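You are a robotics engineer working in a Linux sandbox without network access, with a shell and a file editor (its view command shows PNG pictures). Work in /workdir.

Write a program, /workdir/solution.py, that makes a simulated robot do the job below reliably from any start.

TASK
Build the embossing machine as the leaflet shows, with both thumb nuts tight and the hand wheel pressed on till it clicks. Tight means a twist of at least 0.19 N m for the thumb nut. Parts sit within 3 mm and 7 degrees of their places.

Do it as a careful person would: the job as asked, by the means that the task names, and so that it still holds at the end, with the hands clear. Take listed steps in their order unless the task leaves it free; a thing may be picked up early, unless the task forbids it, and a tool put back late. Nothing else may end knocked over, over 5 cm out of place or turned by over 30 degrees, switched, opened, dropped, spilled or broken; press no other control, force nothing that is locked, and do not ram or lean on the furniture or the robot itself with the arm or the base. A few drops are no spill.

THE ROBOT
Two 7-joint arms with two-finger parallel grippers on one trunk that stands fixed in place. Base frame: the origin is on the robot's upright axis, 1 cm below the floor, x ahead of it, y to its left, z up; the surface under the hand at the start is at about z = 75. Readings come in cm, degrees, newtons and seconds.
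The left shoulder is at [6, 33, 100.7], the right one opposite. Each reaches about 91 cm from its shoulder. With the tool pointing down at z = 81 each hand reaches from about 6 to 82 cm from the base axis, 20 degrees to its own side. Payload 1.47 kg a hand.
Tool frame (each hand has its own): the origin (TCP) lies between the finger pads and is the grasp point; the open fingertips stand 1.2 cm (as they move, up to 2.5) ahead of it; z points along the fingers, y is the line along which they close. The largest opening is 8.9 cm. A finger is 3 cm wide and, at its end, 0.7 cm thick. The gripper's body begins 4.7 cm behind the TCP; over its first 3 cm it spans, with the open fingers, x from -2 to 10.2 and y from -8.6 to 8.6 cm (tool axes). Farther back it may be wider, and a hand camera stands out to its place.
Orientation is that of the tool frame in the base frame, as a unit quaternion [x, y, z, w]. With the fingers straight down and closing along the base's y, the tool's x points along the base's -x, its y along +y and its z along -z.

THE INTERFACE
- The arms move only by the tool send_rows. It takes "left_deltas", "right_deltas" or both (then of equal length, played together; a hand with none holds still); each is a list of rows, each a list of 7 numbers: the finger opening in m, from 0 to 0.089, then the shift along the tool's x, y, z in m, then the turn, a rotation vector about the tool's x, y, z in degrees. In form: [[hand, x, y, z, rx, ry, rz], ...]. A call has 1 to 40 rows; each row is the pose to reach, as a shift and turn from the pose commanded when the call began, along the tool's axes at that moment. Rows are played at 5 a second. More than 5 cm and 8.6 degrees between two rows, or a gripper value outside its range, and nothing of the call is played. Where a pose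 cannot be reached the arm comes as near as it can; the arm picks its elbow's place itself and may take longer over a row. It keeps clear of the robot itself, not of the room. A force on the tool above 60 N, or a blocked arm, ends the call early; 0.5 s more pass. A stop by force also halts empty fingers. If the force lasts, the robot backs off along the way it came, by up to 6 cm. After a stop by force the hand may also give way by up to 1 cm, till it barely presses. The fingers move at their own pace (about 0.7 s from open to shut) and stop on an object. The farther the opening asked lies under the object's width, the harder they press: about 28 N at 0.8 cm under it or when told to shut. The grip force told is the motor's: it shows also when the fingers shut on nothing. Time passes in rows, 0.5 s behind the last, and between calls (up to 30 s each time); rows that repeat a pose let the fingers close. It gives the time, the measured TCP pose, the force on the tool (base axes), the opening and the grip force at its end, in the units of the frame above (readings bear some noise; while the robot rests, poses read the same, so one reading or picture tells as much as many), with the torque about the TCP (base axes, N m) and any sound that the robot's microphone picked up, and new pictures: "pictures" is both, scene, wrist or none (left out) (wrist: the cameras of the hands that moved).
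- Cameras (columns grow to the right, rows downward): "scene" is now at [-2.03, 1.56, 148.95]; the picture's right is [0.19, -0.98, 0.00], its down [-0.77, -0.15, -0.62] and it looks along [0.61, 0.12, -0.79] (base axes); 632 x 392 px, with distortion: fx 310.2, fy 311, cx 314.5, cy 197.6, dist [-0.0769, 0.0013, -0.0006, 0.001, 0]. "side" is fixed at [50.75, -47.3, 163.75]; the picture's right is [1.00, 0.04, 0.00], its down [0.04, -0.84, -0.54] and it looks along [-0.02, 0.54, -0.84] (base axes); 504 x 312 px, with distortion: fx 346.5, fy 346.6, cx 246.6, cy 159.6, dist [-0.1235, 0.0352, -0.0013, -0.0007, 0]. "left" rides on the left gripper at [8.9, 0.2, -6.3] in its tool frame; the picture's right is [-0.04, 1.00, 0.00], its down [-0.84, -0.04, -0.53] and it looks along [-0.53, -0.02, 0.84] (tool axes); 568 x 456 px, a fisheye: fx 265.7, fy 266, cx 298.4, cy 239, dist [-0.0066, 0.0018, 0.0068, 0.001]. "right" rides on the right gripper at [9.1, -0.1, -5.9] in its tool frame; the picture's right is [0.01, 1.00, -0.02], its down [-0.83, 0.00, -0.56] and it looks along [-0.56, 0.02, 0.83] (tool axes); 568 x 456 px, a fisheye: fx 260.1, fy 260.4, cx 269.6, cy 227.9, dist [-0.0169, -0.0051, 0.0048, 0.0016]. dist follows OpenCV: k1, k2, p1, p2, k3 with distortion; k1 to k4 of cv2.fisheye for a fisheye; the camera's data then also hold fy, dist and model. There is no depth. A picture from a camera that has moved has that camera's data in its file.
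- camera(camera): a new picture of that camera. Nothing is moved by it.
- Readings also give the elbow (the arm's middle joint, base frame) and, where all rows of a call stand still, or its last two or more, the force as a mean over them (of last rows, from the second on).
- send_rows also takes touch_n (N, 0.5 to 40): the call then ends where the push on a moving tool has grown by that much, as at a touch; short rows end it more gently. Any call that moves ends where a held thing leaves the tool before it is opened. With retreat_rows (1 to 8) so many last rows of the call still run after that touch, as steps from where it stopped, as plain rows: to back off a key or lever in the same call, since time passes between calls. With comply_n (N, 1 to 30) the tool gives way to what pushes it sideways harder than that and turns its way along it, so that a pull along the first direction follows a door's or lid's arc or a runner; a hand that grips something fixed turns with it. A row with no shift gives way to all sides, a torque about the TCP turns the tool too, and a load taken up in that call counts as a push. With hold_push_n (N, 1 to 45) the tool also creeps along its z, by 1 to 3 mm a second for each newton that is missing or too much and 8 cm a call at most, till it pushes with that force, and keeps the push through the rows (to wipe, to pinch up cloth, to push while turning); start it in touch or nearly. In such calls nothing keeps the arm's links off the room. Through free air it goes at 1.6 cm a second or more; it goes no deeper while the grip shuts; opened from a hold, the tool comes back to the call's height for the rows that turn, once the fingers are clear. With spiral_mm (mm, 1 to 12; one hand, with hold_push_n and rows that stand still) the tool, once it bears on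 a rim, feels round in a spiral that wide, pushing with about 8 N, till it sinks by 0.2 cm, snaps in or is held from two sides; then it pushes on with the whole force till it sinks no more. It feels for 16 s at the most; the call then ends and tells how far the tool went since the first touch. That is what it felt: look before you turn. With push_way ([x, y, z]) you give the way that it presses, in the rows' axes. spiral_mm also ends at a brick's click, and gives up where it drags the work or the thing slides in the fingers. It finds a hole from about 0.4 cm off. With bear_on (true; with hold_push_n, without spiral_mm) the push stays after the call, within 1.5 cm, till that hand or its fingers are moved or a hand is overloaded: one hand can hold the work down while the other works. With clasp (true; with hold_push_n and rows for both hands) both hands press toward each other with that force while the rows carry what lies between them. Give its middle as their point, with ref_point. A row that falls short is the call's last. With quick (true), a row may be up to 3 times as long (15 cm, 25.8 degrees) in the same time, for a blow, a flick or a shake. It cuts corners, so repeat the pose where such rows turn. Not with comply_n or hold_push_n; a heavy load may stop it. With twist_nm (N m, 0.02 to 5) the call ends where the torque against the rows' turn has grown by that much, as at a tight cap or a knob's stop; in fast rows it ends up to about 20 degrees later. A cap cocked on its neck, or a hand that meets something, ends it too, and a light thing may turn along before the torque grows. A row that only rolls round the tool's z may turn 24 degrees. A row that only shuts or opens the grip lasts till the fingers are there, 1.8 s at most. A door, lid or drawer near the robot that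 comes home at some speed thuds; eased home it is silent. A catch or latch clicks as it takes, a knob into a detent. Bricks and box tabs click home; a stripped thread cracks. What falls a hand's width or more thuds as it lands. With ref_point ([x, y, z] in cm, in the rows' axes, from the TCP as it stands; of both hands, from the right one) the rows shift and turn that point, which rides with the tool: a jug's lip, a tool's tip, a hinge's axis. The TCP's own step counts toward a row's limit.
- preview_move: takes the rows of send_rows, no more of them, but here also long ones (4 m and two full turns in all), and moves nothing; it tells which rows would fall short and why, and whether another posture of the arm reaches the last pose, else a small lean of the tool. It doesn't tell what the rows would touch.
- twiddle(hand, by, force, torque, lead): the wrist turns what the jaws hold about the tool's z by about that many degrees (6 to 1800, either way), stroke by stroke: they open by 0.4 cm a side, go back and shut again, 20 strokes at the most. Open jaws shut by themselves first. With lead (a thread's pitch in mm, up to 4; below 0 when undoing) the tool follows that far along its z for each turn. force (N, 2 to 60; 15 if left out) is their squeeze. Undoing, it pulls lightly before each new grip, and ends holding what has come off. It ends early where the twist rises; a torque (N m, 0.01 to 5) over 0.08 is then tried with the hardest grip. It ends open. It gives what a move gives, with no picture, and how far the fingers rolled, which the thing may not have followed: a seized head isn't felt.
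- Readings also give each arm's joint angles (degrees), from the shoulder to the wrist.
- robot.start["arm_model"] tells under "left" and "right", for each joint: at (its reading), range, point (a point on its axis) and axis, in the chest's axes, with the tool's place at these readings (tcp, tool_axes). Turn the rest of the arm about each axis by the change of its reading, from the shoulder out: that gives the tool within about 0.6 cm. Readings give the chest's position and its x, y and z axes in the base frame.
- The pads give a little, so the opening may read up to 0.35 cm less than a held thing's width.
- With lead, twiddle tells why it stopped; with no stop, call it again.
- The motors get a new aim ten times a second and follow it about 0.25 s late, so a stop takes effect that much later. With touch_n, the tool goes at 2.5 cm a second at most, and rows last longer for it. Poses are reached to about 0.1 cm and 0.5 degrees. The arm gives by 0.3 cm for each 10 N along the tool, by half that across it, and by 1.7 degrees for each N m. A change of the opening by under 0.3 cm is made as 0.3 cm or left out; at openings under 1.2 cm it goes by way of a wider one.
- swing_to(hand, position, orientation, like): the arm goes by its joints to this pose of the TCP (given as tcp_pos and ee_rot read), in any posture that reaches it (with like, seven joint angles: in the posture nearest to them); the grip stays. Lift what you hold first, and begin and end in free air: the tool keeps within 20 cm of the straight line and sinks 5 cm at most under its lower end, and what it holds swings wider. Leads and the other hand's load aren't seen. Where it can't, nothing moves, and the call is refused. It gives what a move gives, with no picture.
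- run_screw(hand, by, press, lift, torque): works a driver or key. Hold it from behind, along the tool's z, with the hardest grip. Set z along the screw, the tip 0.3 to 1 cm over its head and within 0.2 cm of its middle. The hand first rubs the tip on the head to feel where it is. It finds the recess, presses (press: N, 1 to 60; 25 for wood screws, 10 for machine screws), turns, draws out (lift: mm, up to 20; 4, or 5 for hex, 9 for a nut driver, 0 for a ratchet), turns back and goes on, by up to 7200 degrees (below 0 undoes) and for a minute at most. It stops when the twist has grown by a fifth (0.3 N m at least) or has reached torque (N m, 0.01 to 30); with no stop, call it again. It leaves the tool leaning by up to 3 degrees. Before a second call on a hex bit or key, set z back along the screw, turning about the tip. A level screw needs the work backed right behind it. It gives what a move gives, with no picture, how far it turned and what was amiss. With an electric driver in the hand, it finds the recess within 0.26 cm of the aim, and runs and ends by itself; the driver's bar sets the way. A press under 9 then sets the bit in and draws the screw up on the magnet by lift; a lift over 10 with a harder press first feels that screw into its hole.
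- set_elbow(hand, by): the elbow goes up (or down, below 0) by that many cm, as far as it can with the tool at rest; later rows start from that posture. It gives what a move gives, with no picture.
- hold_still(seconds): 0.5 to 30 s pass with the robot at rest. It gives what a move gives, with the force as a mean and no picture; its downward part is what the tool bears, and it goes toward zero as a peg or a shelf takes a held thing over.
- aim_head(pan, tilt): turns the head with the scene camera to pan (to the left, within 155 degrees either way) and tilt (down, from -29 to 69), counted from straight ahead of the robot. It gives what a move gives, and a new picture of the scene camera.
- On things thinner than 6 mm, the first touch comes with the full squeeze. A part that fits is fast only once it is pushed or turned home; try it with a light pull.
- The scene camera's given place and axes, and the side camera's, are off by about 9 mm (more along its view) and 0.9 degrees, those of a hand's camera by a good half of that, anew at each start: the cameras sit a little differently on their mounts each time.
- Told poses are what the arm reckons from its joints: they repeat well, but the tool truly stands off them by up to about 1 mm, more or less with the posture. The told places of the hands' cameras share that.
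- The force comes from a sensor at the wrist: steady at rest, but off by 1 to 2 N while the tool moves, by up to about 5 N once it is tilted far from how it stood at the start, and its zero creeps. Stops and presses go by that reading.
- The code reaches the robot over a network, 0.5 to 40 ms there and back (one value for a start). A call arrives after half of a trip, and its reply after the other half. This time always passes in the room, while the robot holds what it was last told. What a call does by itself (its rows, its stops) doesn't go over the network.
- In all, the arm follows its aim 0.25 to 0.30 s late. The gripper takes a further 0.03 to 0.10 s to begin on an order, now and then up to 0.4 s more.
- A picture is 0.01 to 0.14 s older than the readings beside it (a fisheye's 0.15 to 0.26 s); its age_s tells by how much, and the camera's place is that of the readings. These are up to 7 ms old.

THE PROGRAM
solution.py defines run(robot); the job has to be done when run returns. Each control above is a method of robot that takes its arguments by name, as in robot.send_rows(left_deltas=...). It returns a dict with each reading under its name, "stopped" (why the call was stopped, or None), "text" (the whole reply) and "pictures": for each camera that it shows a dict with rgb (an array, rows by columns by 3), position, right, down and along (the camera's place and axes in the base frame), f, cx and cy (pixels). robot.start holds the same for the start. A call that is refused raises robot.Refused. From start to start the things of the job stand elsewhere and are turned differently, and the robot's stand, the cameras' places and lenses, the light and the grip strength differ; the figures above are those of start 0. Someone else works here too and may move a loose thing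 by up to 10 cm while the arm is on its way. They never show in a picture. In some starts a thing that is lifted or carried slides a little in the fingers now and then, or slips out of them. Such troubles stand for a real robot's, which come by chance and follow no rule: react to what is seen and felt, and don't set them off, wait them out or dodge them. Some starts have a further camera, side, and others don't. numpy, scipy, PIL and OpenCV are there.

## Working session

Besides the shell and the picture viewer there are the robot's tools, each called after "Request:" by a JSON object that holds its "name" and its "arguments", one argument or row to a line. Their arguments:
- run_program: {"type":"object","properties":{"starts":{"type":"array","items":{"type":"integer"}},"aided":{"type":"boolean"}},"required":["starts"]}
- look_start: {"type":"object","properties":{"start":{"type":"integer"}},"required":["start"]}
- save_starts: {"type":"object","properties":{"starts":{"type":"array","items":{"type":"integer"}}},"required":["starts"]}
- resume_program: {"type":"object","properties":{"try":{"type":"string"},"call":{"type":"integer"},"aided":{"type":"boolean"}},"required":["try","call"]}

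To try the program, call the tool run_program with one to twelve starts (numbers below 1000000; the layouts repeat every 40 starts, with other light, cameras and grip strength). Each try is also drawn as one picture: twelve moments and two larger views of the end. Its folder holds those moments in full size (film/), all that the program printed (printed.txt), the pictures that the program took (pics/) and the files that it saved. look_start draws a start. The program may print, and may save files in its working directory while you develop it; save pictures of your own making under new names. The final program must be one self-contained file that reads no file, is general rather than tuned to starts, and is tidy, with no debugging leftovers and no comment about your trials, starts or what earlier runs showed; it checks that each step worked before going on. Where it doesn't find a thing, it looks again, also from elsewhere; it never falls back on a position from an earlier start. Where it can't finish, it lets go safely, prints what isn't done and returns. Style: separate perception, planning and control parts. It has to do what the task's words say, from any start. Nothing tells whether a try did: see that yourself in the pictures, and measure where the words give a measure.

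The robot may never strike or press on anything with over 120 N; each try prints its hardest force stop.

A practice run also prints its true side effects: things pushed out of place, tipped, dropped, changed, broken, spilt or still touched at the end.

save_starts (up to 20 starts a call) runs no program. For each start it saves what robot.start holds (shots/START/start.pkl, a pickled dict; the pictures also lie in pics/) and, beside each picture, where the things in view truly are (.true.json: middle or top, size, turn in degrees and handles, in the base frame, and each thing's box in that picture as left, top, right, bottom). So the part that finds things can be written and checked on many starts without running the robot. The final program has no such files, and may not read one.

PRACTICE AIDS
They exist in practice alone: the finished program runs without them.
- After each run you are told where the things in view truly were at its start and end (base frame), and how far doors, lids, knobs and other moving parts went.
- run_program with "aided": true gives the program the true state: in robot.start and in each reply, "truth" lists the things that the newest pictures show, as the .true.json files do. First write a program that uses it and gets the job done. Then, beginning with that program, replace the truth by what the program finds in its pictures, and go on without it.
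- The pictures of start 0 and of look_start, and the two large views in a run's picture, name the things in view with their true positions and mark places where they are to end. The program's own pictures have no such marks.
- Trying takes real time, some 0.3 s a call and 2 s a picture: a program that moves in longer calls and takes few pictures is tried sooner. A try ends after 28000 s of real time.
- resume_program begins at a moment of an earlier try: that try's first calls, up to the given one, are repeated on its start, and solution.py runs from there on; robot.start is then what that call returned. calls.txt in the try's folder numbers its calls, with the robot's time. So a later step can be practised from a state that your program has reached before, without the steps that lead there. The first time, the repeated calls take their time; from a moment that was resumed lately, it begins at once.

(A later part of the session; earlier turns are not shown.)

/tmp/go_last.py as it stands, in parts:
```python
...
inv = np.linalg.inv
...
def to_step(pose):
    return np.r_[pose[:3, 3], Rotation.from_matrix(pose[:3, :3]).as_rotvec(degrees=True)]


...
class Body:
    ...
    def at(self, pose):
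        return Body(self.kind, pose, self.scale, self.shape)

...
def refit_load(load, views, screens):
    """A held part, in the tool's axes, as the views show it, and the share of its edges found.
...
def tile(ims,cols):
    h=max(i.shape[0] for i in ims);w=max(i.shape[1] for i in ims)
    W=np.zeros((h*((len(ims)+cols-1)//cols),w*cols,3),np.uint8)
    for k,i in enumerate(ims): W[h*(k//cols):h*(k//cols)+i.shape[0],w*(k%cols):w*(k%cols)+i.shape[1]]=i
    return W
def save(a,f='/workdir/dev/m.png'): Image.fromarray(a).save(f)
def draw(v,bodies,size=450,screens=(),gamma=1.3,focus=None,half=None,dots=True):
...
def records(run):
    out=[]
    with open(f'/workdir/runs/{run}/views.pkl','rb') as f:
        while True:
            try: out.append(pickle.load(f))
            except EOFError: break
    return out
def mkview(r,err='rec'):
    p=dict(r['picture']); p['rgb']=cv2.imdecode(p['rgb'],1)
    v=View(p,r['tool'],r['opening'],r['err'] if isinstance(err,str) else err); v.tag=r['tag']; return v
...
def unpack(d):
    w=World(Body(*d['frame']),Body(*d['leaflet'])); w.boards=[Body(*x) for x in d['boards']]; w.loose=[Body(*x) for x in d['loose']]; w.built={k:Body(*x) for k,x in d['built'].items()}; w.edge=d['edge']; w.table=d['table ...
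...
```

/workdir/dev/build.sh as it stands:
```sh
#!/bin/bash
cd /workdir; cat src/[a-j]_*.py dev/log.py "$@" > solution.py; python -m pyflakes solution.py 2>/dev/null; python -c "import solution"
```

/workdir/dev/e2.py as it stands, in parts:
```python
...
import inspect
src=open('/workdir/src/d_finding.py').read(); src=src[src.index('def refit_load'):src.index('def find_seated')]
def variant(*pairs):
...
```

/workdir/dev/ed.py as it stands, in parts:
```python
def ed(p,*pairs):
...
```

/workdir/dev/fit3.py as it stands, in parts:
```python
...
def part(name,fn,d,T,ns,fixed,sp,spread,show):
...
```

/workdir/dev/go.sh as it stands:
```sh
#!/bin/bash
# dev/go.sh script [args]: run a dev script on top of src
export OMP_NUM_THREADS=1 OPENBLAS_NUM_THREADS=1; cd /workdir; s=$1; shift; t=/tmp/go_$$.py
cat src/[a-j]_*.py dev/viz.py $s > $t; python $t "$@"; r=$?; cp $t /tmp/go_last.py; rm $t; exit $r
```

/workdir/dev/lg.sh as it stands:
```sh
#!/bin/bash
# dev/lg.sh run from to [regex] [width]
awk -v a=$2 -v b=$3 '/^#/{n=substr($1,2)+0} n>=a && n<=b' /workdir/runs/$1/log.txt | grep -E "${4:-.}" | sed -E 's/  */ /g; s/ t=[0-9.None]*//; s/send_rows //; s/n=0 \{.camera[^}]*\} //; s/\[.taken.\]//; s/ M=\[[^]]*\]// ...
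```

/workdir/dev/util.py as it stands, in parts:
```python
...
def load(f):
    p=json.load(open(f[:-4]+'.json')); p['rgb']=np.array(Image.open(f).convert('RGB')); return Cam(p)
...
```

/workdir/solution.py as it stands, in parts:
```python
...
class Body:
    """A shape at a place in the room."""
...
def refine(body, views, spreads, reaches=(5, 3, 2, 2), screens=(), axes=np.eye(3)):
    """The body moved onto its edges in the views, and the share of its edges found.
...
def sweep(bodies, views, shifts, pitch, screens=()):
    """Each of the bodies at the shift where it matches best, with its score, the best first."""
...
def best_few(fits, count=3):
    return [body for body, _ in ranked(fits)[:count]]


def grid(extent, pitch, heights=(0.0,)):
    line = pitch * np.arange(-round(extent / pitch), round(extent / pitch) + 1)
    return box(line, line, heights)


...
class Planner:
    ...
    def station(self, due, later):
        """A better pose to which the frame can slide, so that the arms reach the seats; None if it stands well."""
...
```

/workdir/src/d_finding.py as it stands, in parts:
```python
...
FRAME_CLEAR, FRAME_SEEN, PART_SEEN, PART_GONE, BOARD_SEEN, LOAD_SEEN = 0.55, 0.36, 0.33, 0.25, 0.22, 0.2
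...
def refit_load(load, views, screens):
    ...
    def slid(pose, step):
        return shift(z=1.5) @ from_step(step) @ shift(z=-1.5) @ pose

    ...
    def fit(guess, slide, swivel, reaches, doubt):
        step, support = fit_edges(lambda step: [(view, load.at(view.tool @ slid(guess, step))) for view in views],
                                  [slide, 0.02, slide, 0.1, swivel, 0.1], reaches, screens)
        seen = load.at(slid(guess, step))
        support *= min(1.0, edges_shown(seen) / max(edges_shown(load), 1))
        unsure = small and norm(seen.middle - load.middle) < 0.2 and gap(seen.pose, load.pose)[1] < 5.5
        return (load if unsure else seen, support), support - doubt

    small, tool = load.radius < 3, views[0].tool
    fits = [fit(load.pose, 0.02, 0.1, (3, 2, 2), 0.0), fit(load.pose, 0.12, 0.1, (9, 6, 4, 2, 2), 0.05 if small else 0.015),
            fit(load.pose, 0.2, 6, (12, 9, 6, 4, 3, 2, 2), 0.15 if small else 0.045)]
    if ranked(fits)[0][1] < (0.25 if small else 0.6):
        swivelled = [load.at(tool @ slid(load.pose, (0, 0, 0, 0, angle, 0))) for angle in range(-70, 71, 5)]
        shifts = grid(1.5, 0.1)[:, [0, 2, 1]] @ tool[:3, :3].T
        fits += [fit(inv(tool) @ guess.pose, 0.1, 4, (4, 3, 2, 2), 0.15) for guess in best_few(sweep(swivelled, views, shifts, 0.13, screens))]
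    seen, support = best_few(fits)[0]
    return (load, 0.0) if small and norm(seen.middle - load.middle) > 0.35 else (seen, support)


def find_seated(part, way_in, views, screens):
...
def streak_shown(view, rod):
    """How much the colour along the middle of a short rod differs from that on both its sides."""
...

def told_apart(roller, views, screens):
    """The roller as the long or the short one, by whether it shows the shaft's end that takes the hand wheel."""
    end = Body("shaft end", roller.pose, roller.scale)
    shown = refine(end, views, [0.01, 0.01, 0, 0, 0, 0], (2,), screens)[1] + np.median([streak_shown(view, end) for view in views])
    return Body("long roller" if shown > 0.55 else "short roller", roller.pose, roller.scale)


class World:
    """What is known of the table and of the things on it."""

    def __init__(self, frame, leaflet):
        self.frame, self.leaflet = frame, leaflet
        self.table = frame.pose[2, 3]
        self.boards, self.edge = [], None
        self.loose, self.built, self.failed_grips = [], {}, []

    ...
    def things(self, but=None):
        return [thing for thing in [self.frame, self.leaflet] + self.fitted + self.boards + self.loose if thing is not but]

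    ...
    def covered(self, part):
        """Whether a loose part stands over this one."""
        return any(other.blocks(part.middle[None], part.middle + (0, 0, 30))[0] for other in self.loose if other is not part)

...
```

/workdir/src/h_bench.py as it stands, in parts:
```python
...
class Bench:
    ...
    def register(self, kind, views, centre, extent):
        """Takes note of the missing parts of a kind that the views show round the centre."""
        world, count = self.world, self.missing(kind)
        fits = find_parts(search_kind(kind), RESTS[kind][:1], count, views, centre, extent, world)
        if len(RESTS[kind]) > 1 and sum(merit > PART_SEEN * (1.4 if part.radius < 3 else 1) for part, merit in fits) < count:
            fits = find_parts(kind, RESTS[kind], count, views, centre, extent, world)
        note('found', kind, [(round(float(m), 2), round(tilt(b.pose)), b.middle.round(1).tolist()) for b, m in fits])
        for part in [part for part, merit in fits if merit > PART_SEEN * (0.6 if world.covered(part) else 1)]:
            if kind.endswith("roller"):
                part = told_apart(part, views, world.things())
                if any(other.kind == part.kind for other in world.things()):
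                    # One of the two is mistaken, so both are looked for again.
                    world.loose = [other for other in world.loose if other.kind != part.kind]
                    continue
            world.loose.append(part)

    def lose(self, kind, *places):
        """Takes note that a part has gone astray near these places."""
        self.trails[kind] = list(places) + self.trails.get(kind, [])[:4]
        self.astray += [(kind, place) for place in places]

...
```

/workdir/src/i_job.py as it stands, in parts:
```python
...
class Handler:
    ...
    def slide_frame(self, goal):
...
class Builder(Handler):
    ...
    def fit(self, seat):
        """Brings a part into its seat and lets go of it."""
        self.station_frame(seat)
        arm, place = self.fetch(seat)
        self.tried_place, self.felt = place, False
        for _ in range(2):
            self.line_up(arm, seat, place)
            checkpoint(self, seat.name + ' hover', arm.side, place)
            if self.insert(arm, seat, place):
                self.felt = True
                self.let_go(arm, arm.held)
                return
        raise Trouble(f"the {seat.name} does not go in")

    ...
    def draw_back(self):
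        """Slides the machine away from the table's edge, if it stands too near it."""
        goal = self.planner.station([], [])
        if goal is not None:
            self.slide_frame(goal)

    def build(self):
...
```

```bash
cd /workdir && cat > /tmp/e.py <<'E'
from ed import ed
ed('d_finding.py',('''def told_apart''','''class World'''),'''def has_long_shaft(roller, views, screens):
    """Whether a roller shows the shaft's end that takes the hand wheel."""
    end = Body("shaft end", roller.pose, roller.scale)
    support = refine(end, views, [0.01, 0.01, 0, 0, 0, 0], (2,), screens)[1]
    return support + np.median([streak_shown(view, end) for view in views]) > 0.55


def told_apart(rollers, views, world):
    """Newly found rollers as the long or the short one; neither of them, if both seem alike."""
    kinds = [kind for kind in ("long roller", "short roller") if all(part.kind != kind for part in world.things())]
    if len(kinds) == 2:
        kinds = [kinds[not has_long_shaft(roller, views, world.things())] for roller in rollers]
    return [Body(kind, roller.pose, roller.scale) for kind, roller in zip(kinds, rollers) if kinds.count(kind) == 1]


''')
ed('h_bench.py',('''        for part in [part for part, merit in fits if merit > PART_SEEN * (0.6''','''    def lose('''),'''        found = [part for part, merit in fits if merit > PART_SEEN * (0.6 if world.covered(part) else 1)]
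        world.loose += told_apart(found, views, world) if kind.endswith("roller") else found

''')
ed('i_job.py','''        goal = self.planner.station([], [])
        if goal is not None:
            self.slide_frame(goal)
''','''        for _ in range(2):
            goal = self.planner.station([], [])
            if goal is not None:
                self.slide_frame(goal)
''')
E
PYTHONPATH=dev python /tmp/e.py; dev/build.sh; python dev/lint.py solution.py | grep -v "unused local"; cat runs/049_start89/printed.txt; grep -B14 -m1 "TROUBLE" runs/049_start89/log.txt | cut -c1-200
```

```text
unused: []
attrs? {'SOLVED', 'SWIVELS'}
The nut is tightened to 0.33 N m.
The nut is tightened to 0.33 N m.
rear feed platform: the part has shifted too far in the fingers
front feed platform: the platform is not where it was
The machine is built.
#702 t=1279.3 send_rows right n=8 {} p=[69.8, -12.41, 81.62] F=[0.57, -0.27, 0.27] M=[0.06, 0.0, 0.01] w=8.88/0.1 q=[16, 49, 3, 69, -2, 62, 4] 
#703 t=1280.4 hold_still right n=0 {'seconds': 0.5} p=[69.81, -12.4, 81.64] F=[0.32, -0.31, 0.54] M=[0.04, 0.03, 0.01] w=8.88/0.1 q=[16, 49, 3, 69, -2, 62, 4] 
#704 t=None camera right n=0 {'camera': 'right'} view 86 ['taken']
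>> sight platform 0.83 [-0.01 -0.01  0.    0.    0.   -0.02] true-est [0.01 0.01 0.01] yaw 0.2 tilt 0
#705 t=1283.8 send_rows right n=12 {'touch_n': 4.0} p=[69.78, -12.34, 78.38] F=[0.5, -0.34, 0.49] M=[0.04, 0.06, 0.01] w=8.88/0.0 q=[16, 52, 3, 70, -2, 58, 4] 
#706 t=1285.2 send_rows right n=4 {'touch_n': 4.0} p=[69.83, -12.31, 78.21] F=[0.55, -0.01, 0.61] M=[0.01, 0.07, 0.01] w=8.88/0.0 q=[16, 52, 3, 70, -3, 58, 4] 
#707 t=1286.4 send_rows right n=2 {} p=[69.83, -12.31, 78.23] F=[0.58, -0.06, 0.91] M=[0.04, 0.12, 0.02] w=8.44/27.8 q=[16, 52, 3, 70, -2, 58, 4] 
#708 t=1288.4 send_rows right n=7 {'touch_n': 12.0} p=[69.75, -12.36, 80.71] F=[0.5, -0.62, -0.12] M=[0.13, 0.06, 0.01] w=8.44/27.6 q=[16, 50, 3, 70, -2, 60, 4] 
>> weight platform 0.66
#709 t=1297.0 send_rows right n=37 {} p=[59.47, 7.94, 83.58] F=[0.26, -0.44, -0.18] M=[0.09, 0.03, 0.01] w=8.44/28.1 q=[35, 49, 5, 67, -4, 65, 33] 
#710 t=1298.1 hold_still right n=0 {'seconds': 0.5} p=[59.48, 7.95, 83.6] F=[0.36, -0.52, 0.03] M=[0.1, 0.04, 0.0] w=8.44/28.3 q=[35, 49, 5, 67, -4, 65, 33] 
#711 t=None camera right n=0 {'camera': 'right'} view 87 ['taken']
>> load 0.71 [-0.    3.03  1.02 42.52  0.   -0.01] true-est [ 0.03  1.51 -1.02] yaw -0.3 tilt 1
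>> frame 0.71 [ 0.03 -0.07  0.    0.    0.   -0.09] true-est [-0.01  0.07  0.03] yaw -0.1 tilt 0
>> TROUBLE the part has shifted too far in the fingers
```

```bash
cd /workdir && cat > dev/ld.py <<'E'
R=records(sys.argv[1]); i=int(sys.argv[2]); v=mkview(R[i]); st=R[i]['state']; w=unpack(st); l=Body(*st['arms'][v.tag]['load']); v.riders+=[l.at(v.tool@l.pose)]
s,m=refit_load(l,[v],w.things()); print(m,to_step(inv(l.pose)@s.pose))
print(refine(l.at(v.tool@l.pose),[v],[.02]*3+[.1]*3,(3,2,2),w.things())[1], refine(l.at(v.tool@l.pose),[v],[.2]*3+[1]*3,(9,6,3,2,2),w.things())[1])
save(tile([draw(v,[x.at(v.tool@x.pose)],600,focus='all',dots=d) for x,d in ((l,0),(l,1),(s,1))],3))
E
dev/go.sh dev/ld.py 049_start89 87; dev/lg.sh 049_start89 711 730 ">>" 160
```

```text
0.7109271626820607 [-0.002  3.031  1.024 42.522  0.    -0.006]
0.3771354723394963 0.43537379801273346
>> load 0.71 [-0. 3.03 1.02 42.52 0. -0.01] e [ 0.03 1.51 -1.02] yaw -0.3 tilt 1
>> frame 0.71 [ 0.03 -0.07 0. 0. 0. -0.09] e [-0.01 0.07 0.03] yaw -0.1 tilt 0
>> TROUBLE the part has shifted too far in the fingers
>> ===== rear feed platform call 711 cpu 75
>> load 0.68 [-0. -0.01 0. 0. 0. 0.02] e [-1.72 0.14 0.23] yaw 0.1 tilt 43
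>> frame 0.77 [0.01 0.02 0.01 0. 0. 0.13] e [-0.01 0.02 0.02] yaw -0.3 tilt 0
>> sits 0.0 [-0.11 -0.16 0.1 ] [0.34 0.44 0.09] e [ 5.59 11.34 -1.18] yaw -6.3 tilt 90
```

View /workdir/dev/m.png

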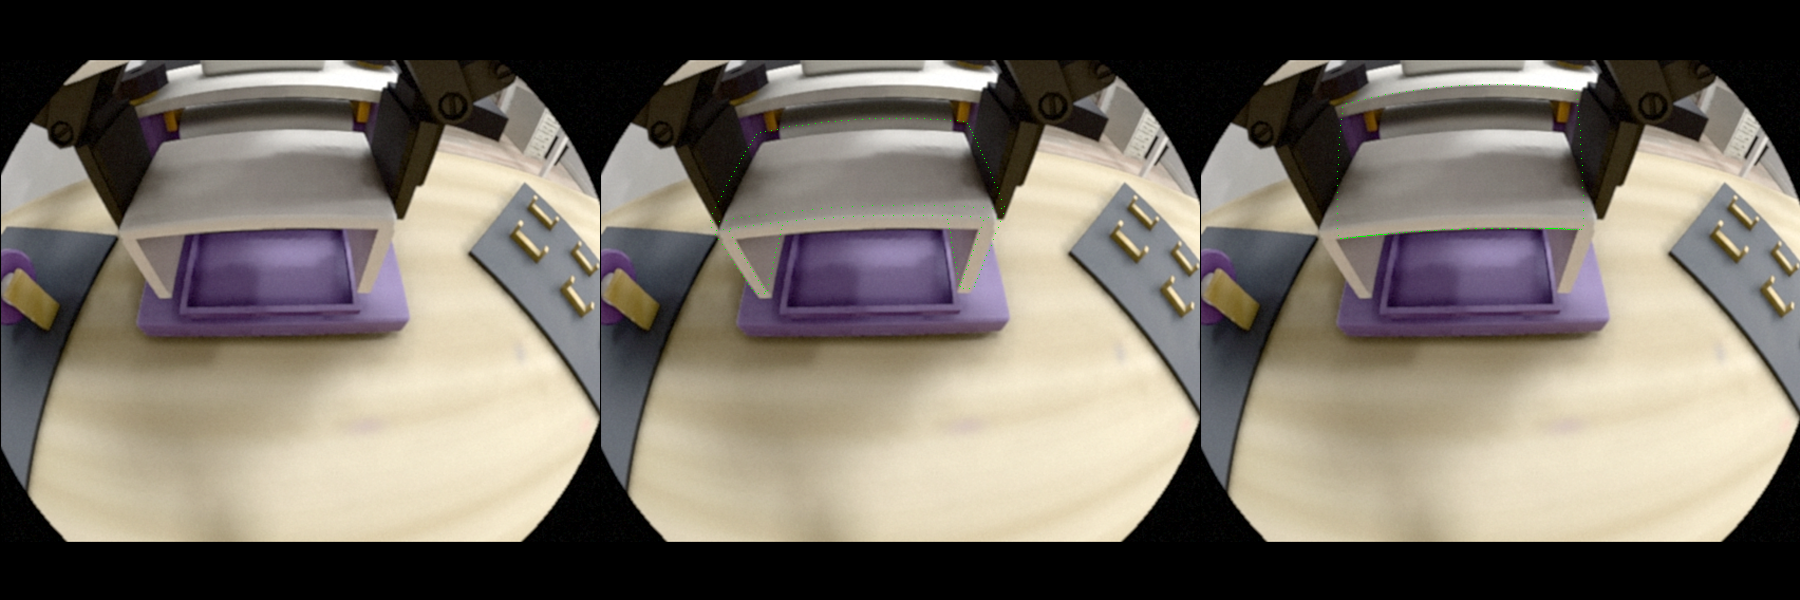

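```bash
cd /workdir && cat > /tmp/e.py <<'E'
from ed import ed
ed('d_finding.py',('''        swivelled = [load.at(tool''','''    seen, support = best_few(fits)[0]'''),'''        shifts = grid(1.5, 0.1)[:, [0, 2, 1]] @ tool[:3, :3].T
        for angles, doubt in (((-5, 0, 5), 0.15 if small else 0.06), (range(-70, 71, 5), 0.15)):
            swivelled = [load.at(tool @ slid(load.pose, (0, 0, 0, 0, angle, 0))) for angle in angles]
            guesses = best_few(sweep(swivelled, views, shifts, 0.13, screens))
            fits += [fit(inv(tool) @ guess.pose, 0.1, 4, (4, 3, 2, 2), doubt) for guess in guesses]
''')
E
PYTHONPATH=dev python /tmp/e.py; dev/go.sh dev/ld.py 049_start89 87; cat dev/final.sh; dev/final.sh; python dev/lint.py solution.py | grep -v "unused local"; awk 'length>140' solution.py; wc solution.py; grep -n "#" solution.py | grep -v "====" | cut -c1-170
```

```text
0.7100422241255245 [-0.009  0.085 -0.607 -0.04  -0.001  0.   ]
0.3771354723394963 0.43537379801273346
#!/bin/bash
cd /workdir; cat src/[a-j]_*.py | grep -vE "^\s*(note|checkpoint)\(" > solution.py; python -c "import solution"; python dev/lint.py solution.py | grep -v "unused local"; grep -nE "off_truth|note\(|checkpoint|truth" solution.py; wc -l solution.py
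unused: []
attrs? {'SWIVELS', 'SOLVED'}
2450 solution.py
unused: []
attrs? {'SWIVELS', 'SOLVED'}
        seats += [seat(f"{level} bearing block at the {end} end", "block", (a * BLOCK_SEAT, 0, axis + JOURNAL / 2), spins("z", [90 - 90 * a]),
  2450  15236 127778 solution.py
18:# Geometry: poses, solids and the shapes of the kit
207:# The kit's measures at scale 1. The scale itself is measured in the pictures.
219:# Marks of eight points that look dark, then eight that look lighter.
223:# The ways in which a part can lie on level ground, the upright one first.
358:# Perception: pictures, and the matching of shapes against them
790:# How parts are looked for: the size and height of the patch of colour that they show (none, where their colour
791:# tells too little), how far they may lie from its middle, the pitch of the search, the step and the period of
792:# their yaw when upright, and the heights over the ground at which rails, cradles or a peg may carry them.
812:        # A roller's long edges match it turned end for end, or shifted along its axis, nearly as well.
822:        # The plate looks the same upside down; it can lie so only where the handle has room under it.
1038:# Planning: what the arms can reach, and by which way
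1044:# A way lists the tool's poses in three legs, and gives the posture in which the crossing ends.
1231:# A seat lists the poses, in the frame's axes, in which a part sits right, and the offsets along its way in.
1233:# A grasp gives the tool's pose in the part's axes as the part is taken, and as it is carried. These differ where
1234:# a plate is pinched askew: it swings into line with the fingers as it is lifted.
1250:    # A roller's gear and a block's flange go down beside the upright, and only then up against it.
1512:    # ----- where the frame stands
1535:        # The wrist is at its limit where the shaft points at the shoulder.
1580:# Control: the arms
1738:# Control: moving about the table and looking at it
1823:        # Until the leaflet is found, the hands keep off the room behind the frame.
1934:# Control: taking parts and putting them down
2118:            # Pushed by its handle with all its weight on the table, the machine would tip and jam.
2130:# Control: fitting the parts
2133:# Twists of a nut, in N m: when it meets the bridge, when it is safely over the 0.19 asked for, and the one aimed at.
2135:# A finger could jam between a nut and the bridge's handle, so they keep within these angles past the handle.
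2191:            # A platform hides most of the frame, so what was seen of it before counts as well.
2228:    # ----- the thumb nuts
2321:    # ----- the hand wheel
2366:    # ----- one step of the leaflet
```

```bash
cd /workdir && sed -n '/^def leaflet_seats/,/^def [a-z]*[^t]/p' src/f_plans.py | head -40; dev/build.sh
```

```text
def leaflet_seats(scale):
    """The seats of all parts, in the order of the leaflet."""
    def seat(name, kind, place, turns, *way):
        return Seat(name, kind, [shift(*scale * np.array(place)) @ spin for spin in turns], scale * np.array(way))

    def spins(axis, angles):
        return [turn(axis, angle) for angle in angles]

    # A roller's gear and a block's flange go down beside the upright, and only then up against it.
    seats, ends = [], (("gear", -1), ("wheel", 1))
    for kind, level, axis in (("long roller", "lower", LOWER_AXIS), ("short roller", "upper", LOWER_AXIS + JOURNAL + BLOCK_HEIGHT)):
        top = UPRIGHT_TOP - axis
        seats.append(seat(kind, kind, (0, 0, axis), spins("x", range(-60, 61, 15)),
                          (-0.35, 0, top + 2.2), (-0.35, 0, top + 0.85), (-0.08, 0, top + 0.8)))
        seats += [seat(f"{level} bearing block at the {end} end", "block", (a * BLOCK_SEAT, 0, axis + JOURNAL / 2), spins("z", [90 - 90 * a]),
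                       (-a * 0.2, 0, top + 0.3), (-a * 0.2, 0, top - 1.25), (a * 0.08, 0, top - 1.3)) for end, a in ends]
    seats.append(seat("top bridge", "bridge", (0, 0, UPRIGHT_TOP), spins("z", (0, 180)), (0, 0, 2.6)))
    seats += [seat(f"thumb nut at the {end} end", "nut", (*a * STUD, UPRIGHT_TOP + BRIDGE_PLATE),
                   spins("z", range(0, 360, NUT_FLAT)), (0, 0, 2.0)) for end, a in ends]
    seats += [seat(f"{which} feed platform", "platform", (0, a * (POCKET_Y + 0.07), DECK), spins("z", (0, 180)),
                   (0, a * 1.2, 1.8), (0, 0, 1.2)) for which, a in (("rear", 1), ("front", -1))]
    return seats + [seat("hand wheel", "wheel", (WHEEL_SEAT, 0, LOWER_AXIS), [np.eye(4)], (2.6, 0, 0))]


def pinches(point, width, depths, leans, turns=(np.eye(4),), cost=0.0, asides=(0.0,)):
```

Request:
{"name": "run_program", "arguments": {
  "starts": [97,98,101,102,103,104,105,106,107,108,109,133],
  "aided": true
}}

```text
start 97: the program ran to its end; ended at 1435 s after 768 calls; force stops 0; side effects: none; picture: runs/053_start97/film.png
truly, at the start (base frame, cm): long roller middle [67.2, 17.3, 77.7], turned 161.0 degrees; short roller middle [74.1, 15.8, 77.7], turned 161.0 degrees; top bridge middle [81.2, 7.5, 77.5], turned -123.0 degrees; bearing block middle [57.8, -23.1, 76.5], turned 54.0 degrees; bearing block middle [56.9, -29.8, 76.5], turned 136.0 degrees; bearing block middle [52.1, -33.9, 76.5], turned 93.0 degrees; bearing block middle [50.4, -38.3, 76.5], turned 41.0 degrees; feed platform middle [70.1, -34.6, 77.6], turned -148.0 degrees; feed platform middle [68.3, -45.8, 77.6], turned 107.0 degrees; thumb nut middle [56.0, -37.4, 76.3], turned 97.0 degrees; thumb nut middle [57.8, -43.7, 76.3], turned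 -11.0 degrees; hand wheel middle [62.3, -29.2, 79.0], turned 64.0 degrees; fittings board middle [63.0, -36.2, 77.6], turned -116.0 degrees
truly, at the end (base frame, cm): long roller middle [62.8, -7.6, 79.8], turned 150.0 degrees; short roller middle [63.1, -6.9, 82.9], turned 150.0 degrees; top bridge middle [63.0, -7.2, 87.0], turned -119.0 degrees; bearing block middle [60.3, -11.8, 84.5], turned -120.0 degrees; bearing block middle [65.7, -2.3, 84.5], turned 60.0 degrees; bearing block middle [65.7, -2.4, 81.3], turned 60.0 degrees; feed platform middle [57.9, -4.2, 78.9], turned 60.0 degrees; feed platform middle [67.9, -10.1, 78.9], turned 60.0 degrees; thumb nut middle [64.2, -1.2, 87.1], turned -174.0 degrees; thumb nut middle [61.7, -13.1, 87.1], turned 105.0 degrees; hand wheel middle [58.4, -15.2, 79.8], turned 150.0 degrees
The nut is tightened to 0.38 N m.
The nut is tightened to 0.33 N m.
The machine is built.

start 98: the program ran to its end; ended at 1666 s after 857 calls; force stops 0; side effects: none; picture: runs/053_start98/film.png
truly, at the start (base frame, cm): long roller middle [54.8, 36.1, 75.8], turned 3.0 degrees; short roller middle [61.3, 37.2, 75.8], turned 2.0 degrees; top bridge middle [69.2, 37.4, 75.8], turned 92.0 degrees; bearing block middle [72.8, -14.6, 74.7], turned -140.0 degrees; bearing block middle [63.5, -16.7, 74.7], turned -157.0 degrees; bearing block middle [67.5, -23.2, 74.7], turned 97.0 degrees; bearing block middle [70.2, -29.3, 74.7], turned -78.0 degrees; feed platform middle [77.1, -10.4, 75.8], turned -23.0 degrees; feed platform middle [81.8, -22.6, 75.8], turned 56.0 degrees; thumb nut middle [71.6, -20.7, 74.5], turned -18.0 degrees; thumb nut middle [75.2, -26.2, 74.5], turned 167.0 degrees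; hand wheel middle [68.2, -13.4, 77.0], turned 120.0 degrees
truly, at the end (base frame, cm): long roller middle [60.7, 4.3, 77.8], turned -43.0 degrees; short roller middle [61.2, 4.9, 80.7], turned -43.0 degrees; top bridge middle [61.1, 4.7, 84.6], turned -133.0 degrees; bearing block middle [57.6, 1.0, 82.2], turned -134.0 degrees; bearing block middle [64.5, 8.5, 82.2], turned 47.0 degrees; bearing block middle [57.6, 0.9, 79.2], turned -134.0 degrees; bearing block middle [64.5, 8.5, 79.2], turned 47.0 degrees; feed platform middle [65.1, 1.0, 77.0], turned 47.0 degrees; feed platform middle [57.1, 8.4, 77.0], turned 47.0 degrees; thumb nut middle [63.5, 9.9, 84.7], turned 55.0 degrees; thumb nut middle [58.6, -0.5, 84.7], turned 144.0 degrees; hand wheel middle [55.1, -1.7, 77.8], turned 137.0 degrees
The nut is tightened to 0.33 N m.
The nut is tightened to 0.32 N m.
The machine is built.

start 101: the program ran to its end; ended at 1674 s after 873 calls; force stops 0; side effects: none; picture: runs/053_start101/film.png
truly, at the start (base frame, cm): long roller middle [65.0, 24.5, 76.2], turned 159.0 degrees; short roller middle [71.3, 22.9, 76.2], turned 159.0 degrees; top bridge middle [77.5, 13.3, 75.8], turned 16.0 degrees; bearing block middle [52.7, -24.7, 74.5], turned 85.0 degrees; bearing block middle [56.7, -23.3, 75.1], turned -84.0 degrees; bearing block middle [56.3, -28.3, 75.1], turned 93.0 degrees; bearing block middle [55.7, -33.6, 75.1], turned -108.0 degrees; feed platform middle [72.1, -23.4, 76.2], turned 120.0 degrees; feed platform middle [65.0, -35.9, 76.2], turned -108.0 degrees; thumb nut middle [61.5, -29.7, 74.9], turned -147.0 degrees; thumb nut middle [59.4, -35.9, 74.9], turned 78.0 degrees; hand wheel middle [63.1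, -23.4, 77.4], turned 77.0 degrees; embosser frame middle [63.8, 2.1, 79.4], turned -127.0 degrees; fittings board middle [65.2, -29.6, 76.2], turned -103.0 degrees; roller board middle [72.0, 22.3, 74.7], turned -111.0 degrees
truly, at the end (base frame, cm): long roller middle [60.6, -0.2, 78.1], turned 143.0 degrees; short roller middle [61.1, 0.4, 81.1], turned 143.0 degrees; top bridge middle [61.0, 0.1, 84.9], turned -127.0 degrees; bearing block middle [58.0, -3.8, 82.5], turned -127.0 degrees; bearing block middle [57.9, -3.8, 79.6], turned -127.0 degrees; bearing block middle [64.0, 4.2, 79.6], turned 53.0 degrees; bearing block middle [64.0, 4.2, 82.5], turned 53.0 degrees; feed platform middle [56.5, 3.3, 77.4], turned -126.0 degrees; feed platform middle [65.2, -3.1, 77.4], turned 53.0 degrees; thumb nut middle [59.0, -5.2, 85.0], turned 179.0 degrees; thumb nut middle [62.8, 5.5, 85.0], turned 138.0 degrees; hand wheel middle [55.7, -6.7, 78.1], turned -37.0 degrees
The nut is tightened to 0.33 N m.
The nut is tightened to 0.34 N m.
rear feed platform: the right arm did not arrive: stopped in row 11 (right hand): the held thing left the tool; the commanded pose is now the measured one
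rear feed platform: the right arm did not arrive: stopped in row 11 (right hand): the held thing left the tool; the commanded pose is now the measured one
front feed platform: the platform is caught
The machine is built.

start 102: the program ran to its end; ended at 1430 s after 768 calls; force stops 0; side effects: none; picture: runs/053_start102/film.png
truly, at the start (base frame, cm): long roller middle [57.7, 30.0, 75.9], turned -7.0 degrees; short roller middle [63.8, 30.0, 75.9], turned -7.0 degrees; top bridge middle [72.0, 26.4, 75.8], turned 78.0 degrees; bearing block middle [53.4, -25.0, 74.3], turned 179.0 degrees; bearing block middle [58.2, -15.6, 74.8], turned -22.0 degrees; bearing block middle [58.7, -25.3, 74.8], turned -116.0 degrees; bearing block middle [66.8, -32.3, 74.8], turned 53.0 degrees; feed platform middle [72.2, -18.6, 75.8], turned -123.0 degrees; feed platform middle [72.1, -30.3, 75.8], turned 115.0 degrees; thumb nut middle [64.9, -28.4, 74.6], turned -107.0 degrees; thumb nut middle [56.2, -32.1, 74.6], turned 134.0 degrees; hand wheel middle [63.8, -19.2, 77.0], turned 82.0 degrees; embosser frame middle [69.3, 9.5, 78.8], turned -108.0 degrees; fittings board middle [66.6, -24.7, 75.8], turned -96.0 degrees; roller board middle [64.8, 29.6, 74.4], turned -97.0 degrees
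truly, at the end (base frame, cm): long roller middle [58.9, 3.3, 77.6], turned -19.0 degrees; short roller middle [59.1, 4.0, 80.4], turned -18.0 degrees; top bridge middle [59.1, 3.7, 83.9], turned -108.0 degrees; bearing block middle [57.5, -0.8, 81.7], turned -108.0 degrees; bearing block middle [60.5, 8.3, 79.0], turned 71.0 degrees; bearing block middle [57.5, -0.7, 79.0], turned -109.0 degrees; bearing block middle [60.5, 8.3, 81.7], turned 72.0 degrees; feed platform middle [63.8, 2.1, 76.9], turned 72.0 degrees; feed platform middle [54.2, 5.3, 76.9], turned 72.0 degrees; thumb nut middle [59.1, 9.0, 84.0], turned -127.0 degrees; thumb nut middle [58.9, -1.6, 84.0], turned 114.0 degrees; hand wheel middle [56.5, -3.9, 77.6], turned -18.0 degrees
The nut is tightened to 0.35 N m.
The nut is tightened to 0.32 N m.
The machine is built.

start 103: the program ran to its end; ended at 2678 s after 1238 calls; force stops 0; side effects: none; picture: runs/053_start103/film.png
truly, at the start (base frame, cm): long roller middle [67.2, 24.2, 77.8], turned 179.0 degrees; short roller middle [74.3, 25.0, 77.8], turned 179.0 degrees; top bridge middle [82.0, 26.7, 77.7], turned -107.0 degrees; bearing block middle [61.4, -18.5, 76.6], turned 78.0 degrees; bearing block middle [69.8, -25.1, 76.6], turned 7.0 degrees; bearing block middle [58.4, -31.3, 76.6], turned 50.0 degrees; bearing block middle [56.1, -34.8, 76.6], turned 150.0 degrees; feed platform middle [76.7, -23.8, 77.7], turned 77.0 degrees; feed platform middle [75.7, -32.6, 77.7], turned 174.0 degrees; thumb nut middle [65.6, -28.6, 76.3], turned 6.0 degrees; thumb nut middle [61.4, -36.2, 76.3], turned -26.0 degrees; hand wheel middle [66.3, -20.8, 79.1], turned 80.0 degrees; embosser frame middle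 [70.3, -0.2, 81.3], turned -118.0 degrees
truly, at the end (base frame, cm): long roller middle [63.8, 0.8, 79.8], turned 171.0 degrees; short roller middle [64.0, 1.5, 83.0], turned 171.0 degrees; top bridge middle [64.0, 1.2, 87.2], turned -99.0 degrees; bearing block middle [63.0, -4.0, 84.6], turned -99.0 degrees; bearing block middle [64.8, 6.6, 84.6], turned 81.0 degrees; bearing block middle [63.0, -4.0, 81.4], turned -99.0 degrees; bearing block middle [64.8, 6.8, 81.4], turned 81.0 degrees; feed platform middle [58.2, 2.2, 79.0], turned -99.0 degrees; feed platform middle [69.7, 0.2, 79.0], turned -100.0 degrees; thumb nut middle [64.8, -4.8, 87.3], turned -158.0 degrees; thumb nut middle [63.0, 7.3, 87.3], turned 172.0 degrees; hand wheel middle [62.4, -8.0, 79.8], turned -9.0 degrees
lower bearing block at the wheel end: the block is not where it was
upper bearing block at the gear end: the left arm did not arrive: stopped in row 7 (left hand): the held thing left the tool; the commanded pose is now the measured one
The nut is tightened to 0.33 N m.
The nut is tightened to 0.33 N m.
front feed platform: the right arm did not arrive: stopped in row 8 (right hand): the held thing left the tool; the commanded pose is now the measured one
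front feed platform: there is no way to take the front feed platform to its place
front feed platform: the right arm did not arrive: stopped in row 5 (right hand): the held thing left the tool; the commanded pose is now the measured one
front feed platform: the platform is not where it was
The machine is built.

start 104: the program ran to its end; ended at 1496 s after 800 calls; force stops 0; side effects: none; picture: runs/053_start104/film.png
truly, at the start (base frame, cm): long roller middle [57.9, 11.0, 76.4], turned -11.0 degrees; short roller middle [64.9, 10.4, 76.4], turned 169.0 degrees; top bridge middle [72.6, 0.5, 75.7], turned 138.0 degrees; bearing block middle [51.7, -27.9, 75.2], turned -157.0 degrees; bearing block middle [50.1, -33.6, 75.2], turned 0.0 degrees; bearing block middle [47.5, -38.3, 75.2], turned -11.0 degrees; bearing block middle [53.5, -47.8, 75.2], turned 32.0 degrees; feed platform middle [64.0, -34.9, 76.3], turned 89.0 degrees; feed platform middle [61.7, -46.7, 76.3], turned 42.0 degrees; thumb nut middle [53.1, -39.9, 75.0], turned -92.0 degrees; thumb nut middle [49.1, -48.2, 75.0], turned 116.0 degrees; hand wheel middle [55.5, -33.8, 77.6], turned 69.0 degrees; roller board middle [65.7, 9.9, 74.8], turned -101.0 degrees; embosser frame middle [64.5, -19.2, 79.7], turned -105.0 degrees; fittings board middle [56.8, -40.3, 76.3], turned -111.0 degrees
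truly, at the end (base frame, cm): long roller middle [56.5, -13.4, 78.3], turned -20.0 degrees; short roller middle [56.8, -12.7, 81.3], turned 160.0 degrees; top bridge middle [56.8, -13.0, 85.3], turned 70.0 degrees; bearing block middle [54.9, -17.7, 79.8], turned -110.0 degrees; bearing block middle [58.5, -8.0, 82.8], turned 70.0 degrees; bearing block middle [58.5, -8.0, 79.8], turned 70.0 degrees; bearing block middle [54.9, -17.8, 82.8], turned -110.0 degrees; feed platform middle [51.5, -11.1, 77.5], turned -110.0 degrees; feed platform middle [61.9, -14.9, 77.5], turned -111.0 degrees; thumb nut middle [56.4, -18.8, 85.4], turned -64.0 degrees; thumb nut middle [57.0, -7.2, 85.4], turned 146.0 degrees; hand wheel middle [53.6, -21.3, 78.3], turned 159.0 degrees
lower bearing block at the gear end: the block is not where it was
The nut is tightened to 0.37 N m.
The nut is tightened to 0.35 N m.
The machine is built.

start 105: the program ran to its end; ended at 1639 s after 854 calls; force stops 0; side effects: none; picture: runs/053_start105/film.png
truly, at the start (base frame, cm): long roller middle [62.3, 26.5, 76.0], turned -167.0 degrees; short roller middle [68.9, 28.8, 76.0], turned -167.0 degrees; top bridge middle [77.9, 32.7, 75.9], turned 29.0 degrees; bearing block middle [62.5, -30.8, 74.8], turned 169.0 degrees; bearing block middle [73.9, -27.9, 74.8], turned 149.0 degrees; bearing block middle [65.4, -34.5, 74.8], turned 94.0 degrees; bearing block middle [66.4, -40.0, 74.8], turned -147.0 degrees; feed platform middle [75.5, -19.2, 75.9], turned 64.0 degrees; feed platform middle [79.1, -32.0, 75.9], turned -112.0 degrees; thumb nut middle [70.3, -29.7, 74.6], turned 25.0 degrees; thumb nut middle [70.8, -38.1, 74.6], turned 85.0 degrees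; hand wheel middle [66.4, -23.1, 77.3], turned 113.0 degrees; fittings board middle [72.2, -27.1, 75.9], turned -67.0 degrees; embosser frame middle [72.0, 1.3, 79.5], turned -57.0 degrees; roller board middle [69.9, 28.8, 74.4], turned -77.0 degrees
truly, at the end (base frame, cm): long roller middle [64.2, 7.2, 78.1], turned -170.0 degrees; short roller middle [64.0, 8.0, 81.2], turned -170.0 degrees; top bridge middle [64.1, 7.6, 85.4], turned -80.0 degrees; bearing block middle [65.1, 2.4, 79.7], turned -80.0 degrees; bearing block middle [65.0, 2.5, 82.8], turned -80.0 degrees; bearing block middle [63.1, 13.1, 79.7], turned 100.0 degrees; bearing block middle [63.1, 13.1, 82.8], turned 100.0 degrees; feed platform middle [58.4, 6.7, 77.2], turned 100.0 degrees; feed platform middle [69.9, 8.7, 77.2], turned -80.0 degrees; thumb nut middle [61.3, 13.1, 85.5], turned -47.0 degrees; thumb nut middle [67.0, 2.3, 85.5], turned -74.0 degrees; hand wheel middle [65.8, -1.4, 78.1], turned -173.0 degrees
The nut is tightened to 0.37 N m.
The nut is tightened to 0.33 N m.
The machine is built.

start 106: the program ran to its end; ended at 1684 s after 889 calls; force stops 0; side effects: none; picture: runs/053_start106/film.png
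truly, at the start (base frame, cm): long roller middle [73.2, 7.8, 76.1], turned -30.0 degrees; short roller middle [79.1, 5.3, 76.1], turned -30.0 degrees; top bridge middle [85.1, 0.6, 76.1], turned -127.0 degrees; bearing block middle [57.6, -34.4, 75.0], turned 43.0 degrees; bearing block middle [57.2, -41.7, 75.0], turned 10.0 degrees; bearing block middle [66.6, -45.2, 75.0], turned -161.0 degrees; bearing block middle [61.2, -51.6, 75.0], turned -79.0 degrees; feed platform middle [72.2, -40.6, 76.0], turned -86.0 degrees; feed platform middle [73.5, -53.0, 76.0], turned 55.0 degrees; thumb nut middle [58.9, -46.9, 74.8], turned 30.0 degrees; thumb nut middle [64.8, -54.0, 74.8], turned -112.0 degrees; hand wheel middle [63.2, -39.0, 77.3], turned 77.0 degrees; roller board middle [79.9, 4.5, 74.6], turned -120.0 degrees; embosser frame middle [72.9, -21.9, 79.3], turned -75.0 degrees
truly, at the end (base frame, cm): long roller middle [65.5, -18.4, 78.0], turned -175.0 degrees; short roller middle [65.4, -17.7, 80.9], turned 5.0 degrees; top bridge middle [65.6, -18.0, 84.7], turned 95.0 degrees; bearing block middle [65.0, -12.9, 79.4], turned 94.0 degrees; bearing block middle [65.9, -22.9, 82.4], turned -85.0 degrees; bearing block middle [65.0, -12.9, 82.4], turned 95.0 degrees; feed platform middle [70.8, -17.5, 77.2], turned -85.0 degrees; feed platform middle [60.2, -18.5, 77.2], turned 95.0 degrees; thumb nut middle [63.3, -12.8, 84.8], turned 103.0 degrees; thumb nut middle [67.6, -23.1, 84.8], turned 60.0 degrees; hand wheel middle [66.2, -26.4, 78.0], turned 5.0 degrees
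upper bearing block at the gear end: the right arm did not arrive: stopped in row 5 (right hand): the held thing left the tool; the commanded pose is now the measured one
upper bearing block at the wheel end: the fingers missed the block
The nut is tightened to 0.32 N m.
thumb nut at the wheel end: the right arm did not arrive: stopped in row 17 (right hand): the held thing left the tool; the commanded pose is now the measured one
The nut is tightened to 0.33 N m.
The machine is built.

start 107: the program ran to its end; ended at 2408 s after 1174 calls; force stops 1, the hardest at 60 N; side effects: none; picture: runs/053_start107/film.png
truly, at the start (base frame, cm): long roller middle [54.2, 21.5, 76.5], turned 175.0 degrees; short roller middle [60.6, 21.2, 76.5], turned 174.0 degrees; top bridge middle [70.1, 23.5, 76.5], turned 53.0 degrees; bearing block middle [56.5, -23.5, 75.4], turned -9.0 degrees; bearing block middle [49.6, -23.6, 75.4], turned -152.0 degrees; bearing block middle [59.2, -32.3, 75.4], turned 96.0 degrees; bearing block middle [47.4, -39.8, 75.4], turned 133.0 degrees; feed platform middle [62.8, -26.1, 76.5], turned 155.0 degrees; feed platform middle [63.3, -37.3, 76.5], turned 65.0 degrees; thumb nut middle [49.7, -33.8, 75.2], turned -113.0 degrees; thumb nut middle [55.9, -35.9, 75.2], turned 23.0 degrees; hand wheel middle [52.9, -26.9, 77.7], turned 95.0 degrees; roller board middle [61.6, 21.3, 75.0], turned -95.0 degrees; embosser frame middle [64.6, -1.3, 79.7], turned -72.0 degrees; fittings board middle [56.8, -32.0, 76.5], turned -85.0 degrees
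truly, at the end (base frame, cm): long roller middle [59.0, -4.0, 78.4], turned -162.0 degrees; short roller middle [58.8, -3.3, 81.4], turned -162.0 degrees; top bridge middle [58.9, -3.5, 85.1], turned 108.0 degrees; bearing block middle [60.4, -8.3, 79.9], turned -71.0 degrees; bearing block middle [60.5, -8.4, 82.8], turned -72.0 degrees; bearing block middle [57.2, 1.4, 82.8], turned 107.0 degrees; bearing block middle [57.2, 1.3, 79.9], turned 107.0 degrees; feed platform middle [63.9, -1.8, 77.6], turned 108.0 degrees; feed platform middle [53.7, -5.2, 77.6], turned -72.0 degrees; thumb nut middle [55.6, 1.1, 85.2], turned -169.0 degrees; thumb nut middle [62.1, -8.0, 85.2], turned 53.0 degrees; hand wheel middle [52.9, -27.2, 77.2], turned 81.0 degrees
thumb nut at the gear end: the right arm did not arrive: stopped in row 8 (right hand): the held thing left the tool; the commanded pose is now the measured one
The nut is tightened to 0.35 N m.
thumb nut at the wheel end: the fingers met something on their way to the nut
thumb nut at the wheel end: the fingers met something on their way to the nut
The nut is tightened to 0.32 N m.
front feed platform: the right arm did not arrive: stopped in row 20 (right hand): the held thing left the tool; the commanded pose is now the measured one
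hand wheel: the wheel is caught
hand wheel: the wheel is caught
hand wheel: the wheel is caught
hand wheel: the wheel is caught
hand wheel: the wheel is caught
hand wheel: the wheel is caught
hand wheel: the wheel is caught
hand wheel: the wheel is caught
hand wheel: the wheel is caught
hand wheel: the wheel is caught
hand wheel: the wheel is caught
hand wheel: the wheel is caught
Not done: hand wheel

start 108: the program ran to its end; ended at 1821 s after 938 calls; force stops 0; side effects: none; picture: runs/053_start108/film.png
truly, at the start (base frame, cm): long roller middle [61.5, 33.7, 77.1], turned -5.0 degrees; short roller middle [67.9, 33.9, 77.1], turned -5.0 degrees; top bridge middle [76.0, 34.6, 77.0], turned 87.0 degrees; bearing block middle [54.2, -10.8, 75.4], turned 76.0 degrees; bearing block middle [54.6, -17.1, 75.4], turned -101.0 degrees; bearing block middle [67.9, -23.9, 76.0], turned -70.0 degrees; bearing block middle [76.2, -20.6, 76.0], turned -10.0 degrees; feed platform middle [71.3, -14.0, 77.0], turned 102.0 degrees; feed platform middle [73.0, -24.0, 77.0], turned 96.0 degrees; thumb nut middle [67.2, -20.7, 75.8], turned 115.0 degrees; thumb nut middle [61.8, -25.5, 75.8], turned 20.0 degrees; hand wheel middle [63.3, -13.7, 78.2], turned 95.0 degrees; embosser frame middle [69.0, 4.5, 80.2], turned -65.0 degrees; roller board middle [69.0, 33.6, 75.6], turned -95.0 degrees; fittings board middle [67.2, -18.7, 77.0], turned -85.0 degrees
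truly, at the end (base frame, cm): long roller middle [55.9, 4.2, 78.9], turned 6.0 degrees; short roller middle [55.8, 4.9, 81.8], turned 6.0 degrees; top bridge middle [56.0, 4.6, 85.5], turned -84.0 degrees; bearing block middle [55.4, 9.6, 80.4], turned 96.0 degrees; bearing block middle [56.4, -0.2, 80.4], turned -83.0 degrees; bearing block middle [55.4, 9.6, 83.2], turned 96.0 degrees; bearing block middle [56.4, -0.2, 83.2], turned -85.0 degrees; feed platform middle [61.2, 5.2, 78.2], turned 96.0 degrees; feed platform middle [50.7, 4.0, 78.2], turned 96.0 degrees; thumb nut middle [53.7, 9.7, 85.6], turned -103.0 degrees; thumb nut middle [58.1, -0.4, 85.6], turned -155.0 degrees; hand wheel middle [56.8, -3.7, 78.9], turned -174.0 degrees
upper bearing block at the wheel end: the right arm did not arrive: stopped in row 11 (right hand): the held thing left the tool; the commanded pose is now the measured one
upper bearing block at the wheel end: the block is not where it was
upper bearing block at the wheel end: the right arm did not arrive: stopped in row 5 (right hand): the held thing left the tool; the commanded pose is now the measured one
top bridge: the left arm did not arrive: stopped in row 11 (left hand): the held thing left the tool; the commanded pose is now the measured one
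The nut is tightened to 0.37 N m.
The nut is tightened to 0.33 N m.
The machine is built.

start 109: the program ran to its end; ended at 1595 s after 851 calls; force stops 0; side effects: none; picture: runs/053_start109/film.png
truly, at the start (base frame, cm): long roller middle [51.2, 34.1, 76.2], turned -7.0 degrees; short roller middle [57.6, 34.1, 76.2], turned -7.0 degrees; top bridge middle [67.1, 35.0, 76.2], turned 69.0 degrees; bearing block middle [62.2, -8.3, 75.1], turned 29.0 degrees; bearing block middle [54.1, -16.8, 75.1], turned 101.0 degrees; bearing block middle [55.2, -21.1, 75.1], turned 129.0 degrees; bearing block middle [55.6, -24.6, 75.1], turned 18.0 degrees; feed platform middle [67.2, -13.3, 76.1], turned -178.0 degrees; feed platform middle [68.8, -21.3, 76.1], turned -33.0 degrees; thumb nut middle [60.2, -19.9, 74.9], turned 144.0 degrees; thumb nut middle [59.7, -24.4, 74.9], turned 83.0 degrees; hand wheel middle [58.6, -13.3, 77.4], turned 96.0 degrees; fittings board middle [62.6, -18.3, 76.1], turned -84.0 degrees; embosser frame middle [62.4, 9.5, 79.3], turned -97.0 degrees; roller board middle [58.6, 33.7, 74.7], turned -97.0 degrees
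truly, at the end (base frame, cm): long roller middle [54.7, 7.3, 78.1], turned -7.0 degrees; short roller middle [54.8, 8.0, 80.9], turned -7.0 degrees; top bridge middle [54.9, 7.7, 84.6], turned -97.0 degrees; bearing block middle [55.4, 12.7, 82.3], turned 83.0 degrees; bearing block middle [55.4, 12.7, 79.5], turned 83.0 degrees; bearing block middle [54.2, 3.0, 82.3], turned -97.0 degrees; bearing block middle [54.2, 2.9, 79.5], turned -97.0 degrees; feed platform middle [49.6, 8.3, 77.3], turned 83.0 degrees; feed platform middle [60.0, 7.1, 77.3], turned 84.0 degrees; thumb nut middle [53.8, 13.1, 84.7], turned -88.0 degrees; thumb nut middle [55.8, 2.3, 84.7], turned 163.0 degrees; hand wheel middle [53.8, -0.6, 78.1], turned -6.0 degrees
upper bearing block at the gear end: the block is not where it was
The nut is tightened to 0.35 N m.
The nut is tightened to 0.32 N m.
The machine is built.

start 133: the program ran to its end; ended at 1372 s after 735 calls; force stops 0; side effects: none; picture: runs/053_start133/film.png
truly, at the start (base frame, cm): long roller middle [61.7, 10.8, 77.4], turned -165.0 degrees; short roller middle [67.9, 13.3, 77.4], turned -165.0 degrees; top bridge middle [76.9, 15.3, 77.4], turned -53.0 degrees; bearing block middle [48.4, -30.1, 76.3], turned -107.0 degrees; bearing block middle [48.1, -36.9, 76.3], turned -160.0 degrees; bearing block middle [46.4, -43.1, 76.3], turned 172.0 degrees; bearing block middle [58.7, -42.5, 76.3], turned 34.0 degrees; feed platform middle [63.4, -34.8, 77.3], turned -56.0 degrees; feed platform middle [64.1, -46.3, 77.3], turned 85.0 degrees; thumb nut middle [53.7, -44.5, 76.0], turned -112.0 degrees; thumb nut middle [48.0, -46.9, 76.0], turned 120.0 degrees; hand wheel middle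 [54.3, -34.3, 78.6], turned 83.0 degrees; fittings board middle [57.2, -40.3, 77.3], turned -97.0 degrees; roller board middle [68.8, 13.3, 75.8], turned -75.0 degrees; embosser frame middle [71.8, -16.0, 80.7], turned -40.0 degrees
truly, at the end (base frame, cm): long roller middle [59.4, -11.7, 79.3], turned -160.0 degrees; short roller middle [59.2, -11.0, 82.3], turned -159.0 degrees; top bridge middle [59.4, -11.3, 86.2], turned -69.0 degrees; bearing block middle [61.1, -16.0, 83.8], turned -69.0 degrees; feed platform middle [54.2, -13.2, 78.5], turned -69.0 degrees; feed platform middle [64.4, -9.4, 78.5], turned 111.0 degrees; thumb nut middle [62.9, -15.8, 86.3], turned 31.0 degrees; thumb nut middle [55.8, -6.7, 86.3], turned -176.0 degrees; hand wheel middle [62.3, -19.5, 79.3], turned -160.0 degrees; fittings board middle [57.2, -40.3, 77.3], turned -97.0 degrees
The nut is tightened to 0.34 N m.
The nut is tightened to 0.32 N m.
The machine is built.
```

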